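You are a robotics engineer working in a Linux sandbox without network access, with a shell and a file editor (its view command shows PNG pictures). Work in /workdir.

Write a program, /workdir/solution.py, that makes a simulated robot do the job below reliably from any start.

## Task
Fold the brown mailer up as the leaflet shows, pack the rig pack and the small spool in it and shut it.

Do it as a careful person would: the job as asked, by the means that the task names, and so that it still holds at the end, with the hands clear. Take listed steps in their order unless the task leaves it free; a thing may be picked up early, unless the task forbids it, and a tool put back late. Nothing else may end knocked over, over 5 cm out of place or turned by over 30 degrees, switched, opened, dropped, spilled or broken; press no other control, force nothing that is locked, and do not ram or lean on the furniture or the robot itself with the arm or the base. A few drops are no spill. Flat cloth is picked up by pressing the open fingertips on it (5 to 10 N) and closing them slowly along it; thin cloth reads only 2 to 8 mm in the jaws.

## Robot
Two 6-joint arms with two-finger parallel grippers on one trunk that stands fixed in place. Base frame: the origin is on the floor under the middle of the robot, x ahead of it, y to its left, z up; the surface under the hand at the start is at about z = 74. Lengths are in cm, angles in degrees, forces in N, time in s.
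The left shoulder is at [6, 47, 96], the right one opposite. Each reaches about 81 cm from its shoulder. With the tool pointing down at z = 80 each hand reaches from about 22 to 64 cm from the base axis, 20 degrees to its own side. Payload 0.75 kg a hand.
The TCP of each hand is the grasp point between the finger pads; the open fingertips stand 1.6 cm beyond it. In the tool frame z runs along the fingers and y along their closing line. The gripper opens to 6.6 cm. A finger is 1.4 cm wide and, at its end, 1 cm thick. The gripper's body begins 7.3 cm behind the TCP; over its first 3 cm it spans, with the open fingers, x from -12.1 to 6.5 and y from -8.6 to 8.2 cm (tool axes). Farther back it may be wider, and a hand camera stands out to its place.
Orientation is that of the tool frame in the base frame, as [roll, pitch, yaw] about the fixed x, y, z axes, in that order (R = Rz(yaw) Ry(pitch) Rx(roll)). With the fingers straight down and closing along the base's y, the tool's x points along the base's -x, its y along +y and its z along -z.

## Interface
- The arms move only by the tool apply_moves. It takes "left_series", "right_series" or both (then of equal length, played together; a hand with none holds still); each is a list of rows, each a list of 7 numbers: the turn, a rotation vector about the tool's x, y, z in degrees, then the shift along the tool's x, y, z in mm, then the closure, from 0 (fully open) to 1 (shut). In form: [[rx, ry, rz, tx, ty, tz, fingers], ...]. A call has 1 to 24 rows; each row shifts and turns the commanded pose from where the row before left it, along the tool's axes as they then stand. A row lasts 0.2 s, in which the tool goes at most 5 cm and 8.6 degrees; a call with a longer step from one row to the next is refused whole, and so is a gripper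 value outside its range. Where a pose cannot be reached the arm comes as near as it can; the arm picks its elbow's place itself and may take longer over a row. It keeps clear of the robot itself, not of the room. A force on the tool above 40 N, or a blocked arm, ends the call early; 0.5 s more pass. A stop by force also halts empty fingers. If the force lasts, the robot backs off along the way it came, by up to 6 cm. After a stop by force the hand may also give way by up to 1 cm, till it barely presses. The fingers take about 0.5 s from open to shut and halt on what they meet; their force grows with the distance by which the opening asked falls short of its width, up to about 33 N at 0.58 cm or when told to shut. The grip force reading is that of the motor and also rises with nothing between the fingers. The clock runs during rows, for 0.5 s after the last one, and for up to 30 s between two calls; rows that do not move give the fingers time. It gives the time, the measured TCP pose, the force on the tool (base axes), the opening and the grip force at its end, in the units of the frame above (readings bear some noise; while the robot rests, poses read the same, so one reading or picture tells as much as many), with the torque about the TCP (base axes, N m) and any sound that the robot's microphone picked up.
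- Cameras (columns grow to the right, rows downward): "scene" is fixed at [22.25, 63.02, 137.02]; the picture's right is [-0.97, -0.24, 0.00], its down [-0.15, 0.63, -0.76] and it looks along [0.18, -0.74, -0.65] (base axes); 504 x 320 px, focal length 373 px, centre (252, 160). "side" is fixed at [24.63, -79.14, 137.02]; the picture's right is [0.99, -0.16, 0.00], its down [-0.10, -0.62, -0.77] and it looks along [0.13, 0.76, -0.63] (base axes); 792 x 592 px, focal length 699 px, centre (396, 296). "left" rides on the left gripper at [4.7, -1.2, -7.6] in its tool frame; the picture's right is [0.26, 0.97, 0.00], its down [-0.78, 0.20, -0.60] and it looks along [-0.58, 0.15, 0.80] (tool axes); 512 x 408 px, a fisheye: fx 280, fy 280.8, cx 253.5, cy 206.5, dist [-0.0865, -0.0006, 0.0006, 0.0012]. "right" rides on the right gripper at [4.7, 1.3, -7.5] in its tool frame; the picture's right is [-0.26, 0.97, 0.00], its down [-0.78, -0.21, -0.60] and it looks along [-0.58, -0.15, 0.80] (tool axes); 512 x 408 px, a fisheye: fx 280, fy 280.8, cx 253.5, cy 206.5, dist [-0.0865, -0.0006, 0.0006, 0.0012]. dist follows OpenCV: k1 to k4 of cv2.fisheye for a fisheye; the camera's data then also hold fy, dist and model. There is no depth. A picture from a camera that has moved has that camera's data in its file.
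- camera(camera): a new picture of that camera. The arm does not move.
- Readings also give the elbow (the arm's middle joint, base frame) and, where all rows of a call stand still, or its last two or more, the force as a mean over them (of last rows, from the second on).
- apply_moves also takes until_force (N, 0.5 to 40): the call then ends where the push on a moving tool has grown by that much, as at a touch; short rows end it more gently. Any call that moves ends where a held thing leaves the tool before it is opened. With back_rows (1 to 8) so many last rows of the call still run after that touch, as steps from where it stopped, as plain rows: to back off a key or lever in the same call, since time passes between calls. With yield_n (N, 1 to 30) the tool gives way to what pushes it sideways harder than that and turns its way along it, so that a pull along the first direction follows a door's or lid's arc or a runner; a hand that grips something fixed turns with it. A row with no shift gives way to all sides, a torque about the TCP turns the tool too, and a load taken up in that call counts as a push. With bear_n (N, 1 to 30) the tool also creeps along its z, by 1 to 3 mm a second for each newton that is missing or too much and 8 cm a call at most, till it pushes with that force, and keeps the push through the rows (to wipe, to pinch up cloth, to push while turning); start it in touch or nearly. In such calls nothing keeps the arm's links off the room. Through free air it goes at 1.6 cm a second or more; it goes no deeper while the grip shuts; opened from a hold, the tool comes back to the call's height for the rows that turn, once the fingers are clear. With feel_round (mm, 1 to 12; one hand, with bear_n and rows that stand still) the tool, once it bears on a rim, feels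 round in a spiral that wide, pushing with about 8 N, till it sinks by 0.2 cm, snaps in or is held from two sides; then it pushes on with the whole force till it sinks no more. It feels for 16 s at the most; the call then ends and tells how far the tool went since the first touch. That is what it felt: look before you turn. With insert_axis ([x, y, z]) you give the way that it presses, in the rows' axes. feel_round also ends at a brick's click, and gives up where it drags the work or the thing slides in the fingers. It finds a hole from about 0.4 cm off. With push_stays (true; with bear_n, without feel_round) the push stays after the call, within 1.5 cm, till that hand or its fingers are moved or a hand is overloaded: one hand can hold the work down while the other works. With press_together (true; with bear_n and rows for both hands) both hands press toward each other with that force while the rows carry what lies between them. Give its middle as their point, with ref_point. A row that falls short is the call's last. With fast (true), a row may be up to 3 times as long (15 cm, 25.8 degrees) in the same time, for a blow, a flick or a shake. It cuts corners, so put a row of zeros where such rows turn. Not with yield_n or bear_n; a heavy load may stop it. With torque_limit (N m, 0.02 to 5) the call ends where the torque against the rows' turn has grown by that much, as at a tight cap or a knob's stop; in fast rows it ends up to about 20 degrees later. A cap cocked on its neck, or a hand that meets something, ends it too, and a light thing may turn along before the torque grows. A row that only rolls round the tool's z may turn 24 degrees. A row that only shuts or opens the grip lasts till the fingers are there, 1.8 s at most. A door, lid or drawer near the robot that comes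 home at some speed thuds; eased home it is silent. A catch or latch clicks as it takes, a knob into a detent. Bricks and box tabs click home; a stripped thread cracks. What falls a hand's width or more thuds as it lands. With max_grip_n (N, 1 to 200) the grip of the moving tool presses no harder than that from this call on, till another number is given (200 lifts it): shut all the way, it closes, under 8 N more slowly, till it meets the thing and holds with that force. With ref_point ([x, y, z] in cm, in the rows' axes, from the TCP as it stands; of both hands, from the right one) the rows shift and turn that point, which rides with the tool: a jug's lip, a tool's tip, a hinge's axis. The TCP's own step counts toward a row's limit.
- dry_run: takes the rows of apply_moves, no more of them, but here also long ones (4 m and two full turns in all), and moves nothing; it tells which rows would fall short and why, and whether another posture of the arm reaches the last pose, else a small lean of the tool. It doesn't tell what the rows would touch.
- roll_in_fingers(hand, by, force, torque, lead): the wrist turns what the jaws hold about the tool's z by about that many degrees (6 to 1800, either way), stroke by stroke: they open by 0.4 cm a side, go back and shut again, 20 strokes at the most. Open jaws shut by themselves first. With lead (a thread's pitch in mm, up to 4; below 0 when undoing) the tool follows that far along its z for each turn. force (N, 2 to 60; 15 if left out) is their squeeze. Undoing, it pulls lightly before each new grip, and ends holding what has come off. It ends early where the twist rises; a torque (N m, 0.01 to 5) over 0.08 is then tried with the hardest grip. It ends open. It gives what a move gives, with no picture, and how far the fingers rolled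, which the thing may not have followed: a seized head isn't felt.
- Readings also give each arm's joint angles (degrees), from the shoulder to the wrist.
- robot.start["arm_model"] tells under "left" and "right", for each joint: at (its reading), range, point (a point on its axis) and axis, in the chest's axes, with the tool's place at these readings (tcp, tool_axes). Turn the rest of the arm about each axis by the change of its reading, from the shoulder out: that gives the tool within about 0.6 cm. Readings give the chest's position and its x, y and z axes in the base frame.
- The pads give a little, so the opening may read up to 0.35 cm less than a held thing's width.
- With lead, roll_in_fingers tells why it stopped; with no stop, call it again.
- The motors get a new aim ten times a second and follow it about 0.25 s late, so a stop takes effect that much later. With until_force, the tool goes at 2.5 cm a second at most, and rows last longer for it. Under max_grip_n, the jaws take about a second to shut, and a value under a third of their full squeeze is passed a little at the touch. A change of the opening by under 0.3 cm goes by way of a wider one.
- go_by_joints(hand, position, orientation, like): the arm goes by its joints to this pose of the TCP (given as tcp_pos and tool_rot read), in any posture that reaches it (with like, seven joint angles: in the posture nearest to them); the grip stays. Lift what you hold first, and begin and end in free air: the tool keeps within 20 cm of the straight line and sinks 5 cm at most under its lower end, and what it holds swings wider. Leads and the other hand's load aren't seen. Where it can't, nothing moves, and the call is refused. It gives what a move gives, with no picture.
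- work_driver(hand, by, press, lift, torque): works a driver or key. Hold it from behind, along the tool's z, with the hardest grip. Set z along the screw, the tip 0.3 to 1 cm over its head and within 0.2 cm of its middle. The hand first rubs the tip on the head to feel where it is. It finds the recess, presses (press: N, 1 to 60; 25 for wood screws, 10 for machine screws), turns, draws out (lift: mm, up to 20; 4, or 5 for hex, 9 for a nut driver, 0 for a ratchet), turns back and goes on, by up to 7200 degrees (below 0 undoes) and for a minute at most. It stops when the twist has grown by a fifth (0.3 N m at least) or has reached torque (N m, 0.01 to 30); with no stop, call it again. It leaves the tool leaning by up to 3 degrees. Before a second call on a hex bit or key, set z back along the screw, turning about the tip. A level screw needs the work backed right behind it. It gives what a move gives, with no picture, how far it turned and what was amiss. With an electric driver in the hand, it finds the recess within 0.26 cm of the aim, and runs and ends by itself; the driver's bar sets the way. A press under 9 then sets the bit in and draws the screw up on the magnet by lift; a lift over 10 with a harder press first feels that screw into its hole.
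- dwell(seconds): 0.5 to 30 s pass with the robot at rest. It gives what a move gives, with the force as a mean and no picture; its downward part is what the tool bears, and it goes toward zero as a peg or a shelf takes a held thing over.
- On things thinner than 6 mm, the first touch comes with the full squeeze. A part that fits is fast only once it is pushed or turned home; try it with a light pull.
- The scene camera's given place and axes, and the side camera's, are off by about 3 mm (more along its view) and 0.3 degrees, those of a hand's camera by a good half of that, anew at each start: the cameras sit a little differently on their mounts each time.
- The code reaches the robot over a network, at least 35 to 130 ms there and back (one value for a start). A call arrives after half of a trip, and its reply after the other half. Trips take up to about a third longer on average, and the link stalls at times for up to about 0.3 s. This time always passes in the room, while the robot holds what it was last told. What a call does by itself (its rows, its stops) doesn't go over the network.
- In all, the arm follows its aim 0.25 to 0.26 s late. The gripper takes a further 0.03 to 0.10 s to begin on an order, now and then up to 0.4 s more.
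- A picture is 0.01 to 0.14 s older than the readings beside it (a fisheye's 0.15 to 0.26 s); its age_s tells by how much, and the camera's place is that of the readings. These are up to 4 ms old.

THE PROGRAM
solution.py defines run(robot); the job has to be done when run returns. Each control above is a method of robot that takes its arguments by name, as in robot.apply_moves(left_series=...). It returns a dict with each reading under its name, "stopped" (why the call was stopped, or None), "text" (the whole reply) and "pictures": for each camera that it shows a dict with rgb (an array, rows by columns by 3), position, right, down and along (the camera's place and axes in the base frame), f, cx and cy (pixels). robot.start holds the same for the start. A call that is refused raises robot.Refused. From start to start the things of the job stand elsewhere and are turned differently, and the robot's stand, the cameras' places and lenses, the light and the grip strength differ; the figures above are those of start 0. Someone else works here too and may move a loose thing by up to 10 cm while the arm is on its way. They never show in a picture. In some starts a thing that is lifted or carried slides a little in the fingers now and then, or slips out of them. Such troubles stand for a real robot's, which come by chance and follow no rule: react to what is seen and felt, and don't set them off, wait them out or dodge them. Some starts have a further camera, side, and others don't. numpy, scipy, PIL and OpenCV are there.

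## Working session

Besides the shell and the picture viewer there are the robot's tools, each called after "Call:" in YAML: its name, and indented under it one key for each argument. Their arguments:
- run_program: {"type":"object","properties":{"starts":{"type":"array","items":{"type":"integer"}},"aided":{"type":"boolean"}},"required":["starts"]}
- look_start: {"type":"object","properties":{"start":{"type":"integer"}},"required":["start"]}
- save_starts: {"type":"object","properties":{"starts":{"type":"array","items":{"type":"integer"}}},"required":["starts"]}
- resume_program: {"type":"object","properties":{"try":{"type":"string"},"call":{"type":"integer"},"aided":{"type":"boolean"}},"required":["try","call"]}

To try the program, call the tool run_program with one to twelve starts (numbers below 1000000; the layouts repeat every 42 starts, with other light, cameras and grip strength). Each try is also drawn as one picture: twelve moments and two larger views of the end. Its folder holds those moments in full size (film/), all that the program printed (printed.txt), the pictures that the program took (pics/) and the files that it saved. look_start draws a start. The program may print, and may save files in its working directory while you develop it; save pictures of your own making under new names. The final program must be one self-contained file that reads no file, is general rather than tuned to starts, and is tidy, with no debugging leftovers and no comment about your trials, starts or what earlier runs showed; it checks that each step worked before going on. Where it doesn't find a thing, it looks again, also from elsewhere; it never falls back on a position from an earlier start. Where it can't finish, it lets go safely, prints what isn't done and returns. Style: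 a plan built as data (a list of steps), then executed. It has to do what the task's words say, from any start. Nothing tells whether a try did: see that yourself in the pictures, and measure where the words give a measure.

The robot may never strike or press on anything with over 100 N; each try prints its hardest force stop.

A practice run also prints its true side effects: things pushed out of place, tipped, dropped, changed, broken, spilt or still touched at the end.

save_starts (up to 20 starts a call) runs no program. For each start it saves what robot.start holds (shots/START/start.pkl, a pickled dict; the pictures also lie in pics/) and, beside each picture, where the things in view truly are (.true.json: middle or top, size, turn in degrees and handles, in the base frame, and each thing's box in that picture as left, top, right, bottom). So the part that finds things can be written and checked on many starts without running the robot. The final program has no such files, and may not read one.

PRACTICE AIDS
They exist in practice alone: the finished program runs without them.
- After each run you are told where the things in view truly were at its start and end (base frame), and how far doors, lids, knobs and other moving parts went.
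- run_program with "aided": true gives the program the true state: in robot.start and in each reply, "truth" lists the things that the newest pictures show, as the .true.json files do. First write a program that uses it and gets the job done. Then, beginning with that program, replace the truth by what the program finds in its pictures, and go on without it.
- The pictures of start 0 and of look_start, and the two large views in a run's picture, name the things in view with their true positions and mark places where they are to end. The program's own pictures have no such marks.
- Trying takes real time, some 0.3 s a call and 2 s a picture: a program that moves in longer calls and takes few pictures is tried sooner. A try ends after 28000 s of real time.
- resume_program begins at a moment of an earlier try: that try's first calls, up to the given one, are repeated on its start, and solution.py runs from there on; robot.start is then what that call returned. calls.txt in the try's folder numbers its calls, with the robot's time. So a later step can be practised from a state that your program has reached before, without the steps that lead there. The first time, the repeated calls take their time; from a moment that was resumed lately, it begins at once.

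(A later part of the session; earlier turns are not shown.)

Call:
run_program:
  starts: [108,109,110,112,115,69,79,80,81,82,83,47]
  aided: true

```text
start 108: the program ran to its end; ended at 579 s after 306 calls; force stops 0; side effects: none; picture: runs/091_start108/film.png
truly, at the start (base frame, cm): brown mailer middle [36.4, 11.4, 74.1], turned -68.0 degrees; rig pack middle [49.7, -20.2, 75.7], turned -45.0 degrees; brown mailer inside top [36.8, 11.6, 74.3], turned -68.0 degrees; small spool middle [43.2, -26.8, 75.7], turned -45.0 degrees; brown mailer right front ear middle [33.2, -1.5, 74.1], turned to -0.0 degrees (shut 90.0, open 0.0); brown mailer right inner wall middle [43.3, -5.4, 74.1], turned to -0.0 degrees (shut 90.0, open 0.0); brown mailer right wall top middle [42.1, -2.5, 74.1], turned to -0.0 degrees (shut 90.0, open 0.0); brown mailer front wall middle [29.0, 8.3, 74.1], turned to 0.0 degrees (shut 90.0, open 0.0); brown mailer left front ear middle [25.0, 18.3, 74.1], turned to -0.0 degrees (shut 90.0, open 0.0); brown mailer right outer wall middle [40.9, 0.5, 74.1], turned to -0.0 degrees (shut 90.0, open 0.0); order board middle [46.6, -23.4, 74.4], turned -45.0 degrees; brown mailer left outer wall middle [31.9, 22.3, 74.1], turned to -0.0 degrees (shut 90.0, open 0.0); brown mailer left wall top middle [30.7, 25.3, 74.1], turned to -0.0 degrees (shut 90.0, open 0.0); brown mailer left inner wall middle [29.5, 28.2, 74.1], turned to -0.0 degrees (shut 90.0, open 0.0); brown mailer back wall middle [43.9, 14.5, 74.1], turned to -0.0 degrees (shut 90.0, open 0.0); brown mailer left back ear middle [39.6, 24.3, 74.1], turned to 0.0 degrees (shut 90.0, open 0.0)
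truly, at the end (base frame, cm): brown mailer middle [36.4, 15.1, 74.1], turned -100.0 degrees; rig pack middle [49.7, -20.2, 75.7], turned -45.0 degrees; brown mailer inside top [36.8, 15.0, 74.3], turned -100.0 degrees; small spool middle [43.2, -26.8, 75.7], turned -45.0 degrees; brown mailer left inner wall middle [38.3, 26.1, 81.6], turned to 16.9 degrees (shut 90.0, open 0.0); brown mailer left wall top middle [38.5, 27.5, 78.8], turned to 52.9 degrees (shut 90.0, open 0.0); blue beaded hook middle [41.2, -42.6, 75.6], turned -96.0 degrees; brown mailer left lid wing middle [49.3, 22.9, 82.1], turned to 0.3 degrees (shut 90.0, open 0.0); yellow beaded hook middle [32.7, -40.8, 75.6], turned -82.0 degrees; red beaded hook middle [50.9, -41.2, 75.6], turned -76.0 degrees; brown mailer left outer wall middle [38.2, 25.7, 76.3], turned to 48.5 degrees (shut 90.0, open 0.0); brown mailer left back ear middle [41.7, 22.9, 77.5], turned to 89.3 degrees (shut 90.0, open 0.0); brown mailer left front ear middle [34.9, 24.1, 77.0], turned to 86.8 degrees (shut 90.0, open 0.0); blue rig braid middle [42.0, -52.8, 75.0]; yellow rig braid middle [34.0, -51.3, 75.0]; rig parts board middle [42.0, -52.5, 74.7], turned -90.0 degrees
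truly, parts that move: brown mailer right front ear turns from 90 (shut) to 0 (open) degrees: -0 at the start, -32 to 1 on the way, -13.3 at the end; brown mailer right inner wall turns from 90 (shut) to 0 (open) degrees: -0 at the start, -0 to 1.1 on the way, 0.9 at the end; brown mailer right wall top turns from 90 (shut) to 0 (open) degrees: -0 at the start, -0 to 1.4 on the way, 0.9 at the end; brown mailer front wall turns from 90 (shut) to 0 (open) degrees: 0 at the start, 0 to 149.7 on the way, 87.1 at the end; brown mailer left front ear turns from 90 (shut) to 0 (open) degrees: -0 at the start, -32 to 152.4 on the way, 86.8 at the end; brown mailer right outer wall turns from 90 (shut) to 0 (open) degrees: -0 at the start, -0.1 to 2.7 on the way, 0.2 at the end; brown mailer left outer wall turns from 90 (shut) to 0 (open) degrees: -0 at the start, -0 to 90.4 on the way, 48.5 at the end; brown mailer left wall top turns from 90 (shut) to 0 (open) degrees: -0 at the start, -0 to 99.4 on the way, 52.9 at the end
FAILED closing the left side

start 109: the program ran to its end; ended at 773 s after 480 calls; force stops 1, the hardest at 40 N; side effects: none; picture: runs/091_start109/film.png
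truly, at the start (base frame, cm): brown mailer middle [36.8, 12.2, 74.1], turned -85.0 degrees; rig pack middle [35.3, -15.1, 75.7], turned -5.0 degrees; brown mailer inside top [37.2, 12.2, 74.3], turned -85.0 degrees; small spool middle [34.6, -24.3, 75.7], turned -5.0 degrees; order board middle [35.0, -19.5, 74.4], turned -5.0 degrees; brown mailer front wall middle [28.8, 11.6, 74.1], turned to 0.0 degrees (shut 90.0, open 0.0); brown mailer right front ear middle [29.8, 0.9, 74.1], turned to -0.0 degrees (shut 90.0, open 0.0); brown mailer right inner wall middle [38.2, -5.9, 74.1], turned to -0.0 degrees (shut 90.0, open 0.0); brown mailer left front ear middle [28.0, 22.3, 74.1], turned to -0.0 degrees (shut 90.0, open 0.0); brown mailer right outer wall middle [37.7, 0.5, 74.1], turned to -0.0 degrees (shut 90.0, open 0.0); blue beaded hook middle [36.2, -37.6, 75.6], turned -96.0 degrees; brown mailer right wall top middle [38.0, -2.7, 74.1], turned to -0.0 degrees (shut 90.0, open 0.0); yellow beaded hook middle [27.7, -35.8, 75.6], turned -82.0 degrees; brown mailer left outer wall middle [35.8, 23.9, 74.1], turned to -0.0 degrees (shut 90.0, open 0.0); red beaded hook middle [45.9, -36.2, 75.6], turned -76.0 degrees; brown mailer back wall middle [44.8, 12.9, 74.1], turned to -0.0 degrees (shut 90.0, open 0.0)
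truly, at the end (base frame, cm): brown mailer middle [32.0, 10.3, 74.1], turned -102.0 degrees; blue beaded hook middle [36.2, -37.6, 75.6], turned -96.0 degrees; red beaded hook middle [45.9, -36.2, 75.6], turned -76.0 degrees; blue rig braid middle [37.0, -47.8, 75.0]; red rig braid middle [45.8, -46.9, 75.0]; rig parts board middle [37.0, -47.5, 74.7], turned -90.0 degrees; yellow beaded hook middle [27.7, -35.8, 75.6], turned -82.0 degrees; yellow rig braid middle [29.0, -46.3, 75.0]; brown mailer left wall top middle [33.8, 18.7, 80.0], turned to 89.6 degrees (shut 90.0, open 0.0); red lead weight middle [46.0, -55.7, 75.7], turned -95.0 degrees; blue lead weight middle [37.0, -57.2, 75.7], turned -80.0 degrees; yellow lead weight middle [29.6, -54.7, 75.7], turned -104.0 degrees; brown mailer left outer wall middle [33.9, 19.0, 77.1], turned to 89.5 degrees (shut 90.0, open 0.0); brown mailer left lid wing middle [34.1, 17.8, 77.6], turned to 88.9 degrees (shut 90.0, open 0.0); brown mailer left inner wall middle [33.7, 18.3, 77.1], turned to 89.6 degrees (shut 90.0, open 0.0); brown mailer left front ear middle [30.7, 19.3, 77.1], turned to 89.4 degrees (shut 90.0, open 0.0)
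truly, parts that move: brown mailer front wall turns from 90 (shut) to 0 (open) degrees: 0 at the start, 0 to 153.5 on the way, 84.8 at the end; brown mailer right front ear turns from 90 (shut) to 0 (open) degrees: -0 at the start, -45.2 to 159.8 on the way, 89.4 at the end; brown mailer right inner wall turns from 90 (shut) to 0 (open) degrees: -0 at the start, -0.1 to 110.8 on the way, 85.9 at the end; brown mailer left front ear turns from 90 (shut) to 0 (open) degrees: -0 at the start, -45.2 to 151 on the way, 89.4 at the end; brown mailer right outer wall turns from 90 (shut) to 0 (open) degrees: -0 at the start, -0.1 to 90.5 on the way, 89.5 at the end; brown mailer right wall top turns from 90 (shut) to 0 (open) degrees: -0 at the start, -0.1 to 97.3 on the way, 93.4 at the end; brown mailer left outer wall turns from 90 (shut) to 0 (open) degrees: -0 at the start, -0 to 90.5 on the way, 89.5 at the end; brown mailer back wall turns from 90 (shut) to 0 (open) degrees: -0 at the start, -0.1 to 132.9 on the way, 87.6 at the end

start 110: the program ran to its end; ended at 737 s after 382 calls; force stops 1, the hardest at 40 N; side effects: none; picture: runs/091_start110/film.png
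truly, at the start (base frame, cm): brown mailer middle [33.0, 14.7, 74.1], turned -103.0 degrees; rig pack middle [44.6, -23.3, 75.7], turned -175.0 degrees; brown mailer inside top [33.4, 14.6, 74.3], turned -103.0 degrees; small spool middle [43.7, -14.0, 75.7], turned -175.0 degrees; brown mailer right inner wall middle [29.1, -3.0, 74.1], turned to -0.0 degrees (shut 90.0, open 0.0); brown mailer front wall middle [25.2, 16.4, 74.1], turned to 0.0 degrees (shut 90.0, open 0.0); brown mailer back wall middle [40.9, 12.9, 74.1], turned to -0.0 degrees (shut 90.0, open 0.0); order board middle [44.2, -18.8, 74.4], turned -175.0 degrees; brown mailer right outer wall middle [30.5, 3.2, 74.1], turned to -0.0 degrees (shut 90.0, open 0.0); brown mailer right wall top middle [29.8, 0.0, 74.1], turned to -0.0 degrees (shut 90.0, open 0.0); brown mailer left outer wall middle [35.6, 26.1, 74.1], turned to -0.0 degrees (shut 90.0, open 0.0); brown mailer right front ear middle [23.0, 5.9, 74.1], turned to -0.0 degrees (shut 90.0, open 0.0); brown mailer right back ear middle [38.4, 2.5, 74.1], turned to 0.0 degrees (shut 90.0, open 0.0); brown mailer left front ear middle [27.7, 26.9, 74.1], turned to -0.0 degrees (shut 90.0, open 0.0); brown mailer left back ear middle [43.1, 23.4, 74.1], turned to 0.0 degrees (shut 90.0, open 0.0); brown mailer left wall top middle [36.3, 29.3, 74.1], turned to -0.0 degrees (shut 90.0, open 0.0)
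truly, at the end (base frame, cm): brown mailer middle [31.1, 10.0, 74.1], turned -99.0 degrees; rig pack middle [31.2, 11.9, 75.1], turned 172.0 degrees; brown mailer inside top [31.5, 9.9, 74.3], turned -99.0 degrees; small spool middle [30.3, 6.0, 75.1], turned -161.0 degrees; blue beaded hook middle [36.2, -37.6, 75.6], turned -96.0 degrees; red beaded hook middle [45.9, -36.2, 75.6], turned -76.0 degrees; blue rig braid middle [37.0, -47.8, 75.0]; red rig braid middle [45.8, -46.9, 75.0]; rig parts board middle [37.0, -47.5, 74.7], turned -90.0 degrees; yellow beaded hook middle [27.7, -35.8, 75.6], turned -82.0 degrees; yellow rig braid middle [29.0, -46.3, 75.0]; brown mailer left wall top middle [32.5, 18.4, 79.9], turned to 91.1 degrees (shut 90.0, open 0.0); red lead weight middle [46.0, -55.7, 75.7], turned -95.0 degrees; blue lead weight middle [37.0, -57.2, 75.7], turned -80.0 degrees; yellow lead weight middle [29.6, -54.7, 75.7], turned -104.0 degrees; brown mailer left outer wall middle [32.5, 18.7, 77.1], turned to 89.5 degrees (shut 90.0, open 0.0)
truly, parts that move: brown mailer right inner wall turns from 90 (shut) to 0 (open) degrees: -0 at the start, -0 to 110.6 on the way, 87.4 at the end; brown mailer front wall turns from 90 (shut) to 0 (open) degrees: 0 at the start, 0 to 155.5 on the way, 85.8 at the end; brown mailer back wall turns from 90 (shut) to 0 (open) degrees: -0 at the start, -0.1 to 135 on the way, 88.8 at the end; brown mailer right outer wall turns from 90 (shut) to 0 (open) degrees: -0 at the start, -0.1 to 90.5 on the way, 89.5 at the end; brown mailer right wall top turns from 90 (shut) to 0 (open) degrees: -0 at the start, -0 to 98.6 on the way, 91.9 at the end; brown mailer left outer wall turns from 90 (shut) to 0 (open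) degrees: -0 at the start, -0 to 90.5 on the way, 89.5 at the end; brown mailer right front ear turns from 90 (shut) to 0 (open) degrees: -0 at the start, -52.1 to 157.3 on the way, 89.4 at the end; brown mailer right back ear turns from 90 (shut) to 0 (open) degrees: 0 at the start, -1.3 to 149 on the way, 89.4 at the end

start 112: the program ran to its end; ended at 709 s after 439 calls; force stops 1, the hardest at 40 N; side effects: none; picture: runs/091_start112/film.png
truly, at the start (base frame, cm): brown mailer middle [32.5, 8.2, 74.1], turned -98.0 degrees; rig pack middle [38.2, -31.4, 75.7], turned -103.0 degrees; brown mailer inside top [32.9, 8.1, 74.3], turned -98.0 degrees; small spool middle [29.1, -29.3, 75.7], turned -103.0 degrees; order board middle [33.8, -30.4, 74.4], turned -103.0 degrees; brown mailer right inner wall middle [30.1, -9.8, 74.1], turned to -0.0 degrees (shut 90.0, open 0.0); brown mailer back wall middle [40.5, 7.1, 74.1], turned to -0.0 degrees (shut 90.0, open 0.0); brown mailer right outer wall middle [30.9, -3.5, 74.1], turned to -0.0 degrees (shut 90.0, open 0.0); brown mailer right back ear middle [38.9, -3.5, 74.1], turned to 0.0 degrees (shut 90.0, open 0.0); brown mailer right wall top middle [30.5, -6.7, 74.1], turned to -0.0 degrees (shut 90.0, open 0.0); brown mailer front wall middle [24.5, 9.3, 74.1], turned to 0.0 degrees (shut 90.0, open 0.0); brown mailer right front ear middle [23.2, -1.4, 74.1], turned to -0.0 degrees (shut 90.0, open 0.0); brown mailer right lid wing middle [47.0, -3.6, 74.1], turned to 0.0 degrees (shut 90.0, open 0.0); brown mailer lid middle [48.3, 6.1, 74.1], turned to -0.0 degrees (shut 90.0, open 0.0); brown mailer left back ear middle [41.7, 17.8, 74.1], turned to 0.0 degrees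 (shut 90.0, open 0.0); brown mailer left outer wall middle [34.0, 19.8, 74.1], turned to -0.0 degrees (shut 90.0, open 0.0)
truly, at the end (base frame, cm): brown mailer middle [31.1, 10.5, 74.1], turned -98.0 degrees; red beaded hook middle [45.9, -46.2, 75.6], turned -76.0 degrees; blue beaded hook middle [36.2, -47.6, 75.6], turned -96.0 degrees; order board middle [33.8, -30.4, 74.4], turned -103.0 degrees; yellow beaded hook middle [27.7, -45.8, 75.6], turned -82.0 degrees; brown mailer left wall top middle [32.3, 18.9, 80.0], turned to 90.4 degrees (shut 90.0, open 0.0); red rig braid middle [45.8, -56.9, 75.0]; blue rig braid middle [37.0, -57.8, 75.0]; rig parts board middle [37.0, -57.5, 74.7], turned -90.0 degrees; yellow rig braid middle [29.0, -56.3, 75.0]; brown mailer left outer wall middle [32.3, 19.3, 77.1], turned to 89.5 degrees (shut 90.0, open 0.0); brown mailer left lid wing middle [32.6, 17.9, 77.6], turned to 94.3 degrees (shut 90.0, open 0.0); brown mailer left inner wall middle [32.2, 18.6, 77.1], turned to 88.9 degrees (shut 90.0, open 0.0); brown mailer left front ear middle [29.1, 19.4, 77.1], turned to 89.4 degrees (shut 90.0, open 0.0); red lead weight middle [46.0, -65.7, 75.7], turned -95.0 degrees; yellow lead weight middle [29.6, -64.7, 75.7], turned -104.0 degrees
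truly, parts that move: brown mailer right inner wall turns from 90 (shut) to 0 (open) degrees: -0 at the start, -0 to 108.6 on the way, 87 at the end; brown mailer back wall turns from 90 (shut) to 0 (open) degrees: -0 at the start, -0 to 134.8 on the way, 87.6 at the end; brown mailer right outer wall turns from 90 (shut) to 0 (open) degrees: -0 at the start, -0.9 to 90.5 on the way, 89.5 at the end; brown mailer right back ear turns from 90 (shut) to 0 (open) degrees: 0 at the start, -1.1 to 156.1 on the way, 89.4 at the end; brown mailer right wall top turns from 90 (shut) to 0 (open) degrees: -0 at the start, -0.1 to 98 on the way, 92.3 at the end; brown mailer front wall turns from 90 (shut) to 0 (open) degrees: 0 at the start, 0 to 153.9 on the way, 84.3 at the end; brown mailer right front ear turns from 90 (shut) to 0 (open) degrees: -0 at the start, -46.7 to 154.9 on the way, 89.4 at the end; brown mailer right lid wing turns from 90 (shut) to 0 (open) degrees: 0 at the start, 0 to 172 on the way, 103.3 at the end

start 115: the program ran to its end; ended at 715 s after 419 calls; force stops 0; side effects: none; picture: runs/091_start115/film.png
truly, at the start (base frame, cm): brown mailer middle [35.8, 12.1, 74.1], turned -82.0 degrees; rig pack middle [42.8, -25.0, 75.7], turned -89.0 degrees; brown mailer inside top [36.2, 12.1, 74.3], turned -82.0 degrees; small spool middle [33.5, -25.1, 75.7], turned -89.0 degrees; brown mailer front wall middle [27.9, 11.0, 74.1], turned to 0.0 degrees (shut 90.0, open 0.0); brown mailer right outer wall middle [37.4, 0.4, 74.1], turned to -0.0 degrees (shut 90.0, open 0.0); brown mailer back wall middle [43.8, 13.2, 74.1], turned to -0.0 degrees (shut 90.0, open 0.0); brown mailer right front ear middle [29.4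, 0.4, 74.1], turned to -0.0 degrees (shut 90.0, open 0.0); brown mailer right wall top middle [37.8, -2.8, 74.1], turned to -0.0 degrees (shut 90.0, open 0.0); brown mailer right back ear middle [45.1, 2.5, 74.1], turned to 0.0 degrees (shut 90.0, open 0.0); brown mailer right inner wall middle [38.2, -5.9, 74.1], turned to -0.0 degrees (shut 90.0, open 0.0); brown mailer left outer wall middle [34.3, 23.7, 74.1], turned to -0.0 degrees (shut 90.0, open 0.0); brown mailer left front ear middle [26.6, 21.7, 74.1], turned to -0.0 degrees (shut 90.0, open 0.0); order board middle [38.3, -25.0, 74.4], turned -89.0 degrees; brown mailer left back ear middle [42.3, 23.8, 74.1], turned to 0.0 degrees (shut 90.0, open 0.0); brown mailer left wall top middle [33.9, 26.9, 74.1], turned to -0.0 degrees (shut 90.0, open 0.0)
truly, at the end (base frame, cm): brown mailer middle [32.0, 10.5, 74.1], turned -102.0 degrees; red beaded hook middle [45.9, -41.2, 75.6], turned -76.0 degrees; blue beaded hook middle [36.2, -42.6, 75.6], turned -96.0 degrees; yellow beaded hook middle [27.7, -40.8, 75.6], turned -82.0 degrees; red rig braid middle [45.8, -51.9, 75.0]; blue rig braid middle [37.0, -52.8, 75.0]; rig parts board middle [37.0, -52.5, 74.7], turned -90.0 degrees; brown mailer left wall top middle [33.8, 18.8, 79.9], turned to 92.3 degrees (shut 90.0, open 0.0); order board middle [38.3, -25.0, 74.4], turned -89.0 degrees; yellow rig braid middle [29.0, -51.3, 75.0]; brown mailer left outer wall middle [33.9, 19.2, 77.1], turned to 89.5 degrees (shut 90.0, open 0.0); brown mailer left back ear middle [36.9, 18.2, 77.1], turned to 89.4 degrees (shut 90.0, open 0.0); brown mailer left lid wing middle [34.2, 17.8, 77.9], turned to 93.3 degrees (shut 90.0, open 0.0); brown mailer left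 inner wall middle [33.8, 18.5, 77.1], turned to 87.0 degrees (shut 90.0, open 0.0); brown mailer left front ear middle [30.7, 19.5, 77.1], turned to 89.4 degrees (shut 90.0, open 0.0); red lead weight middle [46.0, -60.7, 75.7], turned -95.0 degrees
truly, parts that move: brown mailer front wall turns from 90 (shut) to 0 (open) degrees: 0 at the start, 0 to 151.1 on the way, 84.4 at the end; brown mailer right outer wall turns from 90 (shut) to 0 (open) degrees: -0 at the start, -0.1 to 90.5 on the way, 89.5 at the end; brown mailer back wall turns from 90 (shut) to 0 (open) degrees: -0 at the start, -0 to 134.3 on the way, 85.9 at the end; brown mailer right front ear turns from 90 (shut) to 0 (open) degrees: -0 at the start, -37.2 to 150.7 on the way, 89.4 at the end; brown mailer right wall top turns from 90 (shut) to 0 (open) degrees: -0 at the start, -0.2 to 98.5 on the way, 92.8 at the end; brown mailer right back ear turns from 90 (shut) to 0 (open) degrees: 0 at the start, -2.1 to 155.1 on the way, 89.4 at the end; brown mailer right inner wall turns from 90 (shut) to 0 (open) degrees: -0 at the start, -0.1 to 109.9 on the way, 86.5 at the end; brown mailer left outer wall turns from 90 (shut) to 0 (open) degrees: -0 at the start, -0 to 90.5 on the way, 89.5 at the end

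start 69: the program ran to its end; ended at 242 s after 205 calls; force stops 0; side effects: none; picture: runs/091_start69/film.png
truly, at the start (base frame, cm): brown mailer middle [29.3, 11.7, 74.1], turned -13.0 degrees; rig pack middle [56.0, -13.4, 75.7], turned -137.0 degrees; brown mailer inside top [29.4, 12.1, 74.3], turned -13.0 degrees; small spool middle [49.6, -6.7, 75.7], turned -137.0 degrees; brown mailer right front ear middle [37.9, 1.5, 74.1], turned to -0.0 degrees (shut 90.0, open 0.0); brown mailer front wall middle [27.4, 3.9, 74.1], turned to 0.0 degrees (shut 90.0, open 0.0); brown mailer right lid wing middle [42.5, 25.0, 74.1], turned to 0.0 degrees (shut 90.0, open 0.0); brown mailer lid middle [33.0, 27.2, 74.1], turned to -0.0 degrees (shut 90.0, open 0.0); order board middle [53.0, -10.1, 74.4], turned -137.0 degrees; brown mailer right outer wall middle [40.7, 9.0, 74.1], turned to -0.0 degrees (shut 90.0, open 0.0); brown mailer back wall middle [31.1, 19.6, 74.1], turned to -0.0 degrees (shut 90.0, open 0.0); brown mailer right back ear middle [41.6, 16.9, 74.1], turned to 0.0 degrees (shut 90.0, open 0.0); brown mailer right wall top middle [43.8, 8.2, 74.1], turned to -0.0 degrees (shut 90.0, open 0.0); brown mailer tuck flap middle [34.7, 34.5, 74.1], turned to -0.0 degrees (shut 90.0, open 0.0); brown mailer right inner wall middle [46.9, 7.5, 74.1], turned to -0.0 degrees (shut 90.0, open 0.0); mailer leaflet middle [63.5, 27.5, 87.3], turned -65.0 degrees
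truly, at the end (base frame, cm): brown mailer middle [31.1, 11.9, 74.2], turned -17.0 degrees; rig pack middle [56.0, -13.4, 75.7], turned -137.0 degrees; brown mailer inside top [31.2, 12.3, 74.3], turned -17.0 degrees; small spool middle [49.6, -6.7, 75.7], turned -137.0 degrees; brown mailer tuck flap middle [37.9, 34.3, 74.2], turned to -0.0 degrees (shut 90.0, open 0.0); mailer leaflet middle [63.5, 27.5, 87.3], turned -65.0 degrees; brown mailer lid middle [35.7, 27.1, 74.2], turned to -0.0 degrees (shut 90.0, open 0.0); brown mailer right lid wing middle [45.1, 24.3, 74.2], turned to 0.0 degrees (shut 90.0, open 0.0); brown mailer left lid wing middle [26.4, 30.0, 74.2], turned to 0.2 degrees (shut 90.0, open 0.0); yellow beaded hook middle [59.1, -27.0, 75.6], turned -37.0 degrees; brown mailer back wall middle [33.4, 19.6, 74.2], turned to 0.0 degrees (shut 90.0, open 0.0); brown mailer right back ear middle [43.6, 16.3, 74.2], turned to 0.0 degrees (shut 90.0, open 0.0); brown mailer left back ear middle [23.1, 22.6, 74.2], turned to 0.0 degrees (shut 90.0, open 0.0); yellow rig braid middle [67.4, -33.4, 75.0]; blue beaded hook middle [66.3, -22.2, 75.6], turned -51.0 degrees; brown mailer right outer wall middle [42.3, 8.4, 74.2], turned to 0.0 degrees (shut 90.0, open 0.0)
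truly, parts that move: brown mailer right front ear turns from 90 (shut) to 0 (open) degrees: -0 at the start, -0 to -0 on the way, 0 at the end; brown mailer front wall turns from 90 (shut) to 0 (open) degrees: 0 at the start, 0 to 0.1 on the way, 0.1 at the end; brown mailer right lid wing turns from 90 (shut) to 0 (open) degrees: 0 at the start, 0 to 0 on the way, 0 at the end; brown mailer lid turns from 90 (shut) to 0 (open) degrees: -0 at the start, -0 to -0 on the way, -0 at the end; brown mailer right outer wall turns from 90 (shut) to 0 (open) degrees: -0 at the start, -0 to -0 on the way, 0 at the end; brown mailer back wall turns from 90 (shut) to 0 (open) degrees: -0 at the start, -0 to -0 on the way, 0 at the end; brown mailer right back ear turns from 90 (shut) to 0 (open) degrees: 0 at the start, 0 to 0 on the way, 0 at the end; brown mailer right wall top turns from 90 (shut) to 0 (open) degrees: -0 at the start, -0 to -0 on the way, -0 at the end
FAILED raising an ear as a handle

start 79: the program ran to its end; ended at 211 s after 160 calls; force stops 1, the hardest at 40 N; side effects: none; picture: runs/091_start79/film.png
truly, at the start (base frame, cm): brown mailer middle [40.8, 21.3, 74.1], turned -84.0 degrees; rig pack middle [50.8, -17.6, 75.7], turned 145.0 degrees; brown mailer inside top [41.2, 21.3, 74.3], turned -84.0 degrees; small spool middle [56.1, -9.9, 75.7], turned 145.0 degrees; brown mailer front wall middle [32.8, 20.5, 74.1], turned to 0.0 degrees (shut 90.0, open 0.0); brown mailer left front ear middle [31.8, 31.2, 74.1], turned to -0.0 degrees (shut 90.0, open 0.0); brown mailer left outer wall middle [39.6, 33.0, 74.1], turned to -0.0 degrees (shut 90.0, open 0.0); yellow beaded hook middle [32.7, -30.8, 75.6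], turned -82.0 degrees; brown mailer right inner wall middle [42.6, 3.3, 74.1], turned to -0.0 degrees (shut 90.0, open 0.0); brown mailer left wall top middle [39.3, 36.2, 74.1], turned to -0.0 degrees (shut 90.0, open 0.0); order board middle [53.4, -13.9, 74.4], turned 145.0 degrees; brown mailer back wall middle [48.8, 22.1, 74.1], turned to -0.0 degrees (shut 90.0, open 0.0); brown mailer left back ear middle [47.6, 32.8, 74.1], turned to 0.0 degrees (shut 90.0, open 0.0); blue beaded hook middle [41.2, -32.6, 75.6], turned -96.0 degrees; brown mailer right wall top middle [42.3, 6.4, 74.1], turned to -0.0 degrees (shut 90.0, open 0.0); brown mailer left inner wall middle [38.9, 39.3, 74.1], turned to -0.0 degrees (shut 90.0, open 0.0)
truly, at the end (base frame, cm): brown mailer middle [36.6, 18.6, 74.2], turned -84.0 degrees; rig pack middle [50.8, -17.6, 75.7], turned 145.0 degrees; brown mailer inside top [37.0, 18.7, 74.3], turned -84.0 degrees; small spool middle [56.1, -9.9, 75.7], turned 145.0 degrees; blue beaded hook middle [41.2, -32.6, 75.6], turned -96.0 degrees; blue rig braid middle [42.0, -42.8, 75.0]; yellow rig braid middle [34.1, -41.3, 75.0]; rig parts board middle [42.0, -42.5, 74.7], turned -90.0 degrees; brown mailer left back ear middle [43.3, 29.6, 75.7], turned to 42.3 degrees (shut 90.0, open 0.0); brown mailer left inner wall middle [34.6, 36.7, 74.2], turned to -0.0 degrees (shut 90.0, open 0.0); yellow beaded hook middle [32.7, -30.8, 75.6], turned -82.0 degrees; yellow lead weight middle [34.6, -49.7, 75.7], turned -104.0 degrees; brown mailer left wall top middle [34.9, 33.5, 74.2], turned to 0.0 degrees (shut 90.0, open 0.0); red rig braid middle [50.8, -41.9, 75.0]; red beaded hook middle [50.9, -31.2, 75.6], turned -76.0 degrees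; blue lead weight middle [42.0, -52.2, 75.7], turned -80.0 degrees
truly, parts that move: brown mailer front wall turns from 90 (shut) to 0 (open) degrees: 0 at the start, 0 to 155 on the way, 89.8 at the end; brown mailer left front ear turns from 90 (shut) to 0 (open) degrees: -0 at the start, -50.4 to -0 on the way, -24 at the end; brown mailer left outer wall turns from 90 (shut) to 0 (open) degrees: -0 at the start, -0.1 to 0.5 on the way, -0 at the end; brown mailer right inner wall turns from 90 (shut) to 0 (open) degrees: -0 at the start, -0 to 0.1 on the way, 0 at the end; brown mailer left wall top turns from 90 (shut) to 0 (open) degrees: -0 at the start, -0 to -0 on the way, 0 at the end; brown mailer back wall turns from 90 (shut) to 0 (open) degrees: -0 at the start, -0.3 to 0.1 on the way, 0 at the end; brown mailer left back ear turns from 90 (shut) to 0 (open) degrees: 0 at the start, 0 to 80.8 on the way, 42.3 at the end; brown mailer right wall top turns from 90 (shut) to 0 (open) degrees: -0 at the start, -0 to 0.6 on the way, 0.6 at the end
FAILED folding the back wall up

start 80: the program ran to its end; ended at 839 s after 482 calls; force stops 0; side effects: none; picture: runs/091_start80/film.png
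truly, at the start (base frame, cm): brown mailer middle [38.0, 9.5, 74.1], turned -84.0 degrees; rig pack middle [46.3, -26.9, 75.7], turned 136.0 degrees; brown mailer inside top [38.4, 9.5, 74.3], turned -84.0 degrees; small spool middle [52.8, -20.3, 75.7], turned 136.0 degrees; brown mailer front wall middle [30.0, 8.7, 74.1], turned to 0.0 degrees (shut 90.0, open 0.0); brown mailer left front ear middle [29.0, 19.4, 74.1], turned to -0.0 degrees (shut 90.0, open 0.0); brown mailer left outer wall middle [36.8, 21.2, 74.1], turned to -0.0 degrees (shut 90.0, open 0.0); brown mailer right front ear middle [31.2, -2.0, 74.1], turned to -0.0 degrees (shut 90.0, open 0.0); brown mailer back wall middle [46.0, 10.3, 74.1], turned to -0.0 degrees (shut 90.0, open 0.0); brown mailer right outer wall middle [39.1, -2.2, 74.1], turned to -0.0 degrees (shut 90.0, open 0.0); brown mailer left wall top middle [36.5, 24.4, 74.1], turned to -0.0 degrees (shut 90.0, open 0.0); brown mailer left back ear middle [44.8, 20.9, 74.1], turned to 0.0 degrees (shut 90.0, open 0.0); brown mailer right wall top middle [39.4, -5.5, 74.1], turned to -0.0 degrees (shut 90.0, open 0.0); brown mailer right back ear middle [46.9, -0.4, 74.1], turned to 0.0 degrees (shut 90.0, open 0.0); brown mailer left inner wall middle [36.2, 27.5, 74.1], turned to -0.0 degrees (shut 90.0, open 0.0); brown mailer right inner wall middle [39.8, -8.6, 74.1], turned to -0.0 degrees (shut 90.0, open 0.0)
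truly, at the end (base frame, cm): brown mailer middle [31.5, 10.5, 74.1], turned -100.0 degrees; blue beaded hook middle [41.2, -42.6, 75.6], turned -96.0 degrees; yellow beaded hook middle [32.7, -40.8, 75.6], turned -82.0 degrees; red beaded hook middle [50.9, -41.2, 75.6], turned -76.0 degrees; blue rig braid middle [42.1, -52.8, 75.0]; yellow rig braid middle [34.1, -51.3, 75.0]; rig parts board middle [42.0, -52.5, 74.7], turned -90.0 degrees; red rig braid middle [50.8, -51.9, 75.0]; brown mailer left wall top middle [32.9, 18.9, 80.0], turned to 87.5 degrees (shut 90.0, open 0.0); order board middle [49.5, -23.7, 74.4], turned 136.0 degrees; yellow lead weight middle [34.6, -59.7, 75.7], turned -104.0 degrees; brown mailer left outer wall middle [33.0, 19.2, 77.1], turned to 89.5 degrees (shut 90.0, open 0.0); brown mailer left lid wing middle [33.3, 17.9, 77.8], turned to 91.3 degrees (shut 90.0, open 0.0); brown mailer left inner wall middle [32.9, 18.5, 77.2], turned to 91.8 degrees (shut 90.0, open 0.0); brown mailer left front ear middle [29.8, 19.4, 77.1], turned to 89.4 degrees (shut 90.0, open 0.0); blue lead weight middle [42.0, -62.2, 75.7], turned -80.0 degrees
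truly, parts that move: brown mailer front wall turns from 90 (shut) to 0 (open) degrees: 0 at the start, 0 to 150.3 on the way, 84.7 at the end; brown mailer left front ear turns from 90 (shut) to 0 (open) degrees: -0 at the start, -34.2 to 153.3 on the way, 89.4 at the end; brown mailer left outer wall turns from 90 (shut) to 0 (open) degrees: -0 at the start, -0 to 90.5 on the way, 89.5 at the end; brown mailer right front ear turns from 90 (shut) to 0 (open) degrees: -0 at the start, -34.2 to 168.2 on the way, 89.4 at the end; brown mailer back wall turns from 90 (shut) to 0 (open) degrees: -0 at the start, -0.2 to 131.4 on the way, 86.2 at the end; brown mailer right outer wall turns from 90 (shut) to 0 (open) degrees: -0 at the start, -0.1 to 90.5 on the way, 89.5 at the end; brown mailer left wall top turns from 90 (shut) to 0 (open) degrees: -0 at the start, -0 to 98.6 on the way, 87.5 at the end; brown mailer left back ear turns from 90 (shut) to 0 (open) degrees: 0 at the start, -15.6 to 157.8 on the way, 89.4 at the end

start 81: the program ran to its end; ended at 660 s after 316 calls; force stops 1, the hardest at 51 N; side effects: post box right inner is still touched; picture: runs/091_start81/film.png
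truly, at the start (base frame, cm): brown mailer middle [33.2, 20.9, 74.1], turned -61.0 degrees; rig pack middle [41.1, -15.3, 75.7], turned 75.0 degrees; brown mailer inside top [33.5, 21.1, 74.3], turned -61.0 degrees; small spool middle [50.1, -17.8, 75.7], turned 75.0 degrees; brown mailer lid middle [47.1, 28.6, 74.1], turned to -0.0 degrees (shut 90.0, open 0.0); brown mailer back wall middle [40.2, 24.8, 74.1], turned to -0.0 degrees (shut 90.0, open 0.0); brown mailer right lid wing middle [51.9, 20.0, 74.1], turned to 0.0 degrees (shut 90.0, open 0.0); brown mailer left lid wing middle [42.4, 37.2, 74.1], turned to 0.0 degrees (shut 90.0, open 0.0); brown mailer tuck flap middle [53.7, 32.2, 74.1], turned to -0.0 degrees (shut 90.0, open 0.0); brown mailer right back ear middle [45.3, 15.3, 74.1], turned to 0.0 degrees (shut 90.0, open 0.0); brown mailer left back ear middle [34.9, 34.1, 74.1], turned to 0.0 degrees (shut 90.0, open 0.0); rig keeper middle [36.0, -78.0, 75.3], turned -90.0 degrees; blue lead weight middle [37.0, -52.2, 75.7], turned -80.0 degrees; brown mailer right outer wall middle [38.8, 10.6, 74.1], turned to -0.0 degrees (shut 90.0, open 0.0); brown mailer left outer wall middle [27.5, 31.2, 74.1], turned to -0.0 degrees (shut 90.0, open 0.0); brown mailer right wall top middle [40.4, 7.7, 74.1], turned to -0.0 degrees (shut 90.0, open 0.0)
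truly, at the end (base frame, cm): brown mailer middle [35.7, -34.6, 84.6], turned -62.0 degrees; rig pack middle [38.1, -23.5, 74.8], turned 95.0 degrees; brown mailer inside top [36.1, -34.4, 84.5], turned -62.0 degrees; small spool middle [50.1, -17.8, 75.7], turned 75.0 degrees; brown mailer right inner wall middle [40.0, -36.6, 100.9], turned to -47.1 degrees (shut 90.0, open 0.0); brown mailer right wall top middle [39.2, -36.9, 98.0], turned to 34.7 degrees (shut 90.0, open 0.0); brown mailer right outer wall middle [38.5, -37.8, 95.0], turned to 38.1 degrees (shut 90.0, open 0.0); brown mailer right front ear middle [34.9, -35.6, 94.1], turned to 88.5 degrees (shut 90.0, open 0.0); brown mailer right back ear middle [40.9, -35.7, 92.4], turned to 89.0 degrees (shut 90.0, open 0.0); brown mailer right lid wing middle [46.9, -29.7, 95.0], turned to 25.2 degrees (shut 90.0, open 0.0); brown mailer front wall middle [30.7, -32.0, 87.2], turned to 84.5 degrees (shut 90.0, open 0.0); brown mailer back wall middle [41.0, -31.9, 84.5], turned to 88.1 degrees (shut 90.0, open 0.0); brown mailer lid middle [45.2, -26.1, 86.2], turned to -43.1 degrees (shut 90.0, open 0.0); brown mailer tuck flap middle [51.0, -21.3, 87.1], turned to -1.1 degrees (shut 90.0, open 0.0); brown mailer left inner wall middle [34.1, -28.4, 78.7], turned to 89.6 degrees (shut 90.0, open 0.0); brown mailer left wall top middle [34.3, -25.7, 79.6], turned to 89.7 degrees (shut 90.0, open 0.0)
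truly, parts that move: brown mailer lid turns from 90 (shut) to 0 (open) degrees: -0 at the start, -80.9 to 0.6 on the way, -43.1 at the end; brown mailer back wall turns from 90 (shut) to 0 (open) degrees: -0 at the start, -0.4 to 132.5 on the way, 88.1 at the end; brown mailer right lid wing turns from 90 (shut) to 0 (open) degrees: 0 at the start, 0 to 51 on the way, 25.2 at the end; brown mailer left lid wing turns from 90 (shut) to 0 (open) degrees: 0 at the start, 0 to 0.7 on the way, 0.6 at the end; brown mailer tuck flap turns from 90 (shut) to 0 (open) degrees: -0 at the start, -1.8 to -0 on the way, -1.1 at the end; brown mailer right back ear turns from 90 (shut) to 0 (open) degrees: 0 at the start, -2.8 to 156.3 on the way, 89 at the end; brown mailer left back ear turns from 90 (shut) to 0 (open) degrees: 0 at the start, -12.8 to 155.4 on the way, 89.4 at the end; brown mailer right outer wall turns from 90 (shut) to 0 (open) degrees: -0 at the start, -0.1 to 91.3 on the way, 38.1 at the end
FAILED closing the right side

start 82: the program ran to its end; ended at 731 s after 489 calls; force stops 0; side effects: none; picture: runs/091_start82/film.png
truly, at the start (base frame, cm): brown mailer middle [34.9, 20.3, 74.1], turned -65.0 degrees; rig pack middle [35.3, -9.9, 75.7], turned 74.0 degrees; brown mailer inside top [35.3, 20.5, 74.3], turned -65.0 degrees; small spool middle [44.2, -12.5, 75.7], turned 74.0 degrees; order board middle [39.6, -11.2, 74.4], turned 74.0 degrees; brown mailer right inner wall middle [42.4, 3.8, 74.1], turned to -0.0 degrees (shut 90.0, open 0.0); brown mailer right front ear middle [32.2, 7.2, 74.1], turned to -0.0 degrees (shut 90.0, open 0.0); brown mailer right wall top middle [41.1, 6.7, 74.1], turned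 to -0.0 degrees (shut 90.0, open 0.0); brown mailer right outer wall middle [39.8, 9.6, 74.1], turned to -0.0 degrees (shut 90.0, open 0.0); brown mailer right back ear middle [46.6, 13.8, 74.1], turned to 0.0 degrees (shut 90.0, open 0.0); brown mailer front wall middle [27.6, 17.0, 74.1], turned to 0.0 degrees (shut 90.0, open 0.0); brown mailer left front ear middle [23.2, 26.8, 74.1], turned to -0.0 degrees (shut 90.0, open 0.0); brown mailer back wall middle [42.2, 23.7, 74.1], turned to -0.0 degrees (shut 90.0, open 0.0); brown mailer left outer wall middle [30.0, 31.0, 74.1], turned to -0.0 degrees (shut 90.0, open 0.0); yellow beaded hook middle [27.7, -30.8, 75.6], turned -82.0 degrees; brown mailer right lid wing middle [53.5, 18.0, 74.1], turned to 0.0 degrees (shut 90.0, open 0.0)
truly, at the end (base frame, cm): brown mailer middle [31.4, 10.5, 74.1], turned -99.0 degrees; rig pack middle [31.0, 13.8, 75.1], turned 173.0 degrees; brown mailer inside top [31.8, 10.5, 74.3], turned -99.0 degrees; small spool middle [30.2, 7.7, 75.1], turned 92.0 degrees; blue rig braid middle [37.0, -42.8, 75.0]; red rig braid middle [45.8, -41.9, 75.0]; blue beaded hook middle [36.2, -32.6, 75.6], turned -96.0 degrees; rig parts board middle [37.0, -42.5, 74.7], turned -90.0 degrees; red beaded hook middle [45.9, -31.2, 75.6], turned -76.0 degrees; brown mailer left lid wing middle [36.3, 17.4, 85.0], turned to 93.3 degrees (shut 90.0, open 0.0); red lead weight middle [46.0, -50.7, 75.7], turned -95.0 degrees; yellow rig braid middle [29.0, -41.3, 75.0]; blue lead weight middle [37.0, -52.2, 75.7], turned -80.0 degrees; yellow lead weight middle [29.6, -49.7, 75.7], turned -104.0 degrees; yellow beaded hook middle [27.7, -30.8, 75.6], turned -82.0 degrees; brown mailer left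 wall top middle [32.6, 18.9, 80.0], turned to 87.2 degrees (shut 90.0, open 0.0)
truly, parts that move: brown mailer right inner wall turns from 90 (shut) to 0 (open) degrees: -0 at the start, -0.2 to 110.4 on the way, 87.2 at the end; brown mailer right front ear turns from 90 (shut) to 0 (open) degrees: -0 at the start, -31.2 to 151.9 on the way, 89.4 at the end; brown mailer right wall top turns from 90 (shut) to 0 (open) degrees: -0 at the start, -0.2 to 97.4 on the way, 92.1 at the end; brown mailer right outer wall turns from 90 (shut) to 0 (open) degrees: -0 at the start, -0.1 to 90.5 on the way, 89.5 at the end; brown mailer right back ear turns from 90 (shut) to 0 (open) degrees: 0 at the start, -1.5 to 155.9 on the way, 89.4 at the end; brown mailer front wall turns from 90 (shut) to 0 (open) degrees: 0 at the start, 0 to 149.6 on the way, 84.3 at the end; brown mailer left front ear turns from 90 (shut) to 0 (open) degrees: -0 at the start, -31.2 to 143.4 on the way, 89.4 at the end; brown mailer back wall turns from 90 (shut) to 0 (open) degrees: -0 at the start, -0 to 134.2 on the way, 84.3 at the end
FAILED folding the wings and the tuck flap in and shutting the lid

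start 83: the program ran to its end; ended at 831 s after 621 calls; force stops 2, the hardest at 42 N; side effects: none; picture: runs/091_start83/film.png
truly, at the start (base frame, cm): brown mailer middle [39.7, 26.3, 74.1], turned -67.0 degrees; rig pack middle [47.4, -12.4, 75.7], turned -141.0 degrees; brown mailer inside top [40.1, 26.4, 74.3], turned -67.0 degrees; small spool middle [41.6, -5.2, 75.7], turned -141.0 degrees; order board middle [44.6, -8.9, 74.4], turned -141.0 degrees; brown mailer right front ear middle [36.7, 13.3, 74.1], turned to -0.0 degrees (shut 90.0, open 0.0); brown mailer right inner wall middle [46.9, 9.6, 74.1], turned to -0.0 degrees (shut 90.0, open 0.0); yellow beaded hook middle [32.7, -25.8, 75.6], turned -82.0 degrees; brown mailer right wall top middle [45.6, 12.5, 74.1], turned to -0.0 degrees (shut 90.0, open 0.0); brown mailer left back ear middle [42.8, 39.3, 74.1], turned to 0.0 degrees (shut 90.0, open 0.0); blue beaded hook middle [41.2, -27.6, 75.6], turned -96.0 degrees; brown mailer back wall middle [47.2, 29.4, 74.1], turned to -0.0 degrees (shut 90.0, open 0.0); brown mailer right outer wall middle [44.4, 15.5, 74.1], turned to -0.0 degrees (shut 90.0, open 0.0); brown mailer left lid wing middle [50.6, 41.6, 74.1], turned to 0.0 degrees (shut 90.0, open 0.0); brown mailer left outer wall middle [35.1, 37.1, 74.1], turned to -0.0 degrees (shut 90.0, open 0.0); brown mailer left wall top middle [33.8, 40.0, 74.1], turned to -0.0 degrees (shut 90.0, open 0.0)
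truly, at the end (base frame, cm): brown mailer middle [31.4, 9.3, 74.1], turned -92.0 degrees; rig pack middle [31.5, 11.4, 75.1], turned 178.0 degrees; brown mailer inside top [31.8, 9.3, 74.3], turned -92.0 degrees; small spool middle [41.5, -6.2, 77.6], turned -71.0 degrees; blue rig braid middle [42.0, -37.8, 75.0]; blue lead weight middle [42.0, -47.2, 75.7], turned -80.0 degrees; yellow lead weight middle [34.6, -44.7, 75.7], turned -104.0 degrees; rig parts board middle [42.0, -37.5, 74.7], turned -90.0 degrees; brown mailer left lid wing middle [41.2, 18.8, 83.2], turned to 0.3 degrees (shut 90.0, open 0.0); yellow rig braid middle [34.0, -36.3, 75.0]; red lead weight middle [51.0, -45.7, 75.7], turned -95.0 degrees; blue beaded hook middle [41.2, -27.6, 75.6], turned -96.0 degrees; red rig braid middle [50.8, -36.9, 75.0]; red beaded hook middle [50.9, -26.2, 75.6], turned -76.0 degrees; yellow beaded hook middle [32.7, -25.8, 75.6], turned -82.0 degrees; brown mailer left wall top middle [31.7, 17.8, 79.9], turned to 91.6 degrees (shut 90.0, open 0.0)
truly, parts that move: brown mailer right front ear turns from 90 (shut) to 0 (open) degrees: -0 at the start, -50.2 to 158.2 on the way, 89.4 at the end; brown mailer right inner wall turns from 90 (shut) to 0 (open) degrees: -0 at the start, -0.2 to 110.1 on the way, 85.1 at the end; brown mailer right wall top turns from 90 (shut) to 0 (open) degrees: -0 at the start, -0.6 to 98.3 on the way, 94.1 at the end; brown mailer left back ear turns from 90 (shut) to 0 (open) degrees: 0 at the start, -7.4 to 158.7 on the way, 89.4 at the end; brown mailer back wall turns from 90 (shut) to 0 (open) degrees: -0 at the start, -0.1 to 131.9 on the way, 84.6 at the end; brown mailer right outer wall turns from 90 (shut)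 to 0 (open) degrees: -0 at the start, -4 to 90.5 on the way, 89.5 at the end; brown mailer left lid wing turns from 90 (shut) to 0 (open) degrees: 0 at the start, 0 to 0.5 on the way, 0.3 at the end; brown mailer left outer wall turns from 90 (shut) to 0 (open) degrees: -0 at the start, -1.4 to 90.4 on the way, 89.5 at the end
FAILED packing the small spool

start 47: the program ran to its end; ended at 854 s after 458 calls; force stops 0; side effects: none; picture: runs/091_start47/film.png
truly, at the start (base frame, cm): brown mailer middle [36.6, 16.7, 74.1], turned -68.0 degrees; rig pack middle [44.3, -14.0, 75.7], turned -111.0 degrees; brown mailer inside top [36.9, 16.8, 74.3], turned -68.0 degrees; small spool middle [35.6, -10.7, 75.7], turned -111.0 degrees; order board middle [40.1, -12.4, 74.4], turned -111.0 degrees; brown mailer right inner wall middle [43.2, -0.2, 74.1], turned to -0.0 degrees (shut 90.0, open 0.0); brown mailer right front ear middle [33.1, 3.8, 74.1], turned to -0.0 degrees (shut 90.0, open 0.0); brown mailer right wall top middle [42.0, 2.8, 74.1], turned to -0.0 degrees (shut 90.0, open 0.0); brown mailer right outer wall middle [40.9, 5.8, 74.1], turned to -0.0 degrees (shut 90.0, open 0.0); brown mailer back wall middle [44.1, 19.7, 74.1], turned to -0.0 degrees (shut 90.0, open 0.0); brown mailer left outer wall middle [32.2, 27.6, 74.1], turned to -0.0 degrees (shut 90.0, open 0.0); brown mailer front wall middle [29.1, 13.8, 74.1], turned to 0.0 degrees (shut 90.0, open 0.0); brown mailer right back ear middle [47.8, 9.6, 74.1], turned to 0.0 degrees (shut 90.0, open 0.0); brown mailer left back ear middle [40.0, 29.6, 74.1], turned to 0.0 degrees (shut 90.0, open 0.0); brown mailer left front ear middle [25.3, 23.8, 74.1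], turned to -0.0 degrees (shut 90.0, open 0.0); brown mailer left wall top middle [31.1, 30.6, 74.1], turned to -0.0 degrees (shut 90.0, open 0.0)
truly, at the end (base frame, cm): brown mailer middle [31.2, 10.5, 74.1], turned -92.0 degrees; rig pack middle [31.3, 13.7, 75.1], turned 177.0 degrees; brown mailer inside top [31.6, 10.4, 74.3], turned -92.0 degrees; small spool middle [31.0, 7.6, 75.1], turned -92.0 degrees; brown mailer left lid wing middle [41.2, 19.9, 83.1], turned to 0.3 degrees (shut 90.0, open 0.0); blue rig braid middle [37.0, -42.8, 75.0]; blue beaded hook middle [36.2, -32.6, 75.6], turned -96.0 degrees; red rig braid middle [45.8, -41.9, 75.0]; red beaded hook middle [45.9, -31.2, 75.6], turned -76.0 degrees; rig parts board middle [37.0, -42.5, 74.7], turned -90.0 degrees; red lead weight middle [46.0, -50.7, 75.7], turned -95.0 degrees; yellow rig braid middle [29.1, -41.3, 75.0]; blue lead weight middle [37.0, -52.2, 75.7], turned -80.0 degrees; yellow lead weight middle [29.6, -49.7, 75.7], turned -104.0 degrees; yellow beaded hook middle [27.7, -30.8, 75.6], turned -82.0 degrees; brown mailer left wall top middle [31.5, 19.0, 79.9], turned to 91.0 degrees (shut 90.0, open 0.0)
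truly, parts that move: brown mailer right inner wall turns from 90 (shut) to 0 (open) degrees: -0 at the start, -0 to 110 on the way, 86.1 at the end; brown mailer right front ear turns from 90 (shut) to 0 (open) degrees: -0 at the start, -44.9 to 152 on the way, 89.4 at the end; brown mailer right wall top turns from 90 (shut) to 0 (open) degrees: -0 at the start, -0 to 98.2 on the way, 93.2 at the end; brown mailer right outer wall turns from 90 (shut) to 0 (open) degrees: -0 at the start, -0.4 to 90.4 on the way, 89.5 at the end; brown mailer back wall turns from 90 (shut) to 0 (open) degrees: -0 at the start, -0.1 to 134.4 on the way, 84.4 at the end; brown mailer left outer wall turns from 90 (shut) to 0 (open) degrees: -0 at the start, -0 to 90.5 on the way, 89.5 at the end; brown mailer front wall turns from 90 (shut) to 0 (open) degrees: 0 at the start, 0 to 153.3 on the way, 84.4 at the end; brown mailer right back ear turns from 90 (shut) to 0 (open) degrees: 0 at the start, -1.5 to 155.9 on the way, 89.4 at the end
FAILED folding the wings and the tuck flap in and shutting the lid
```

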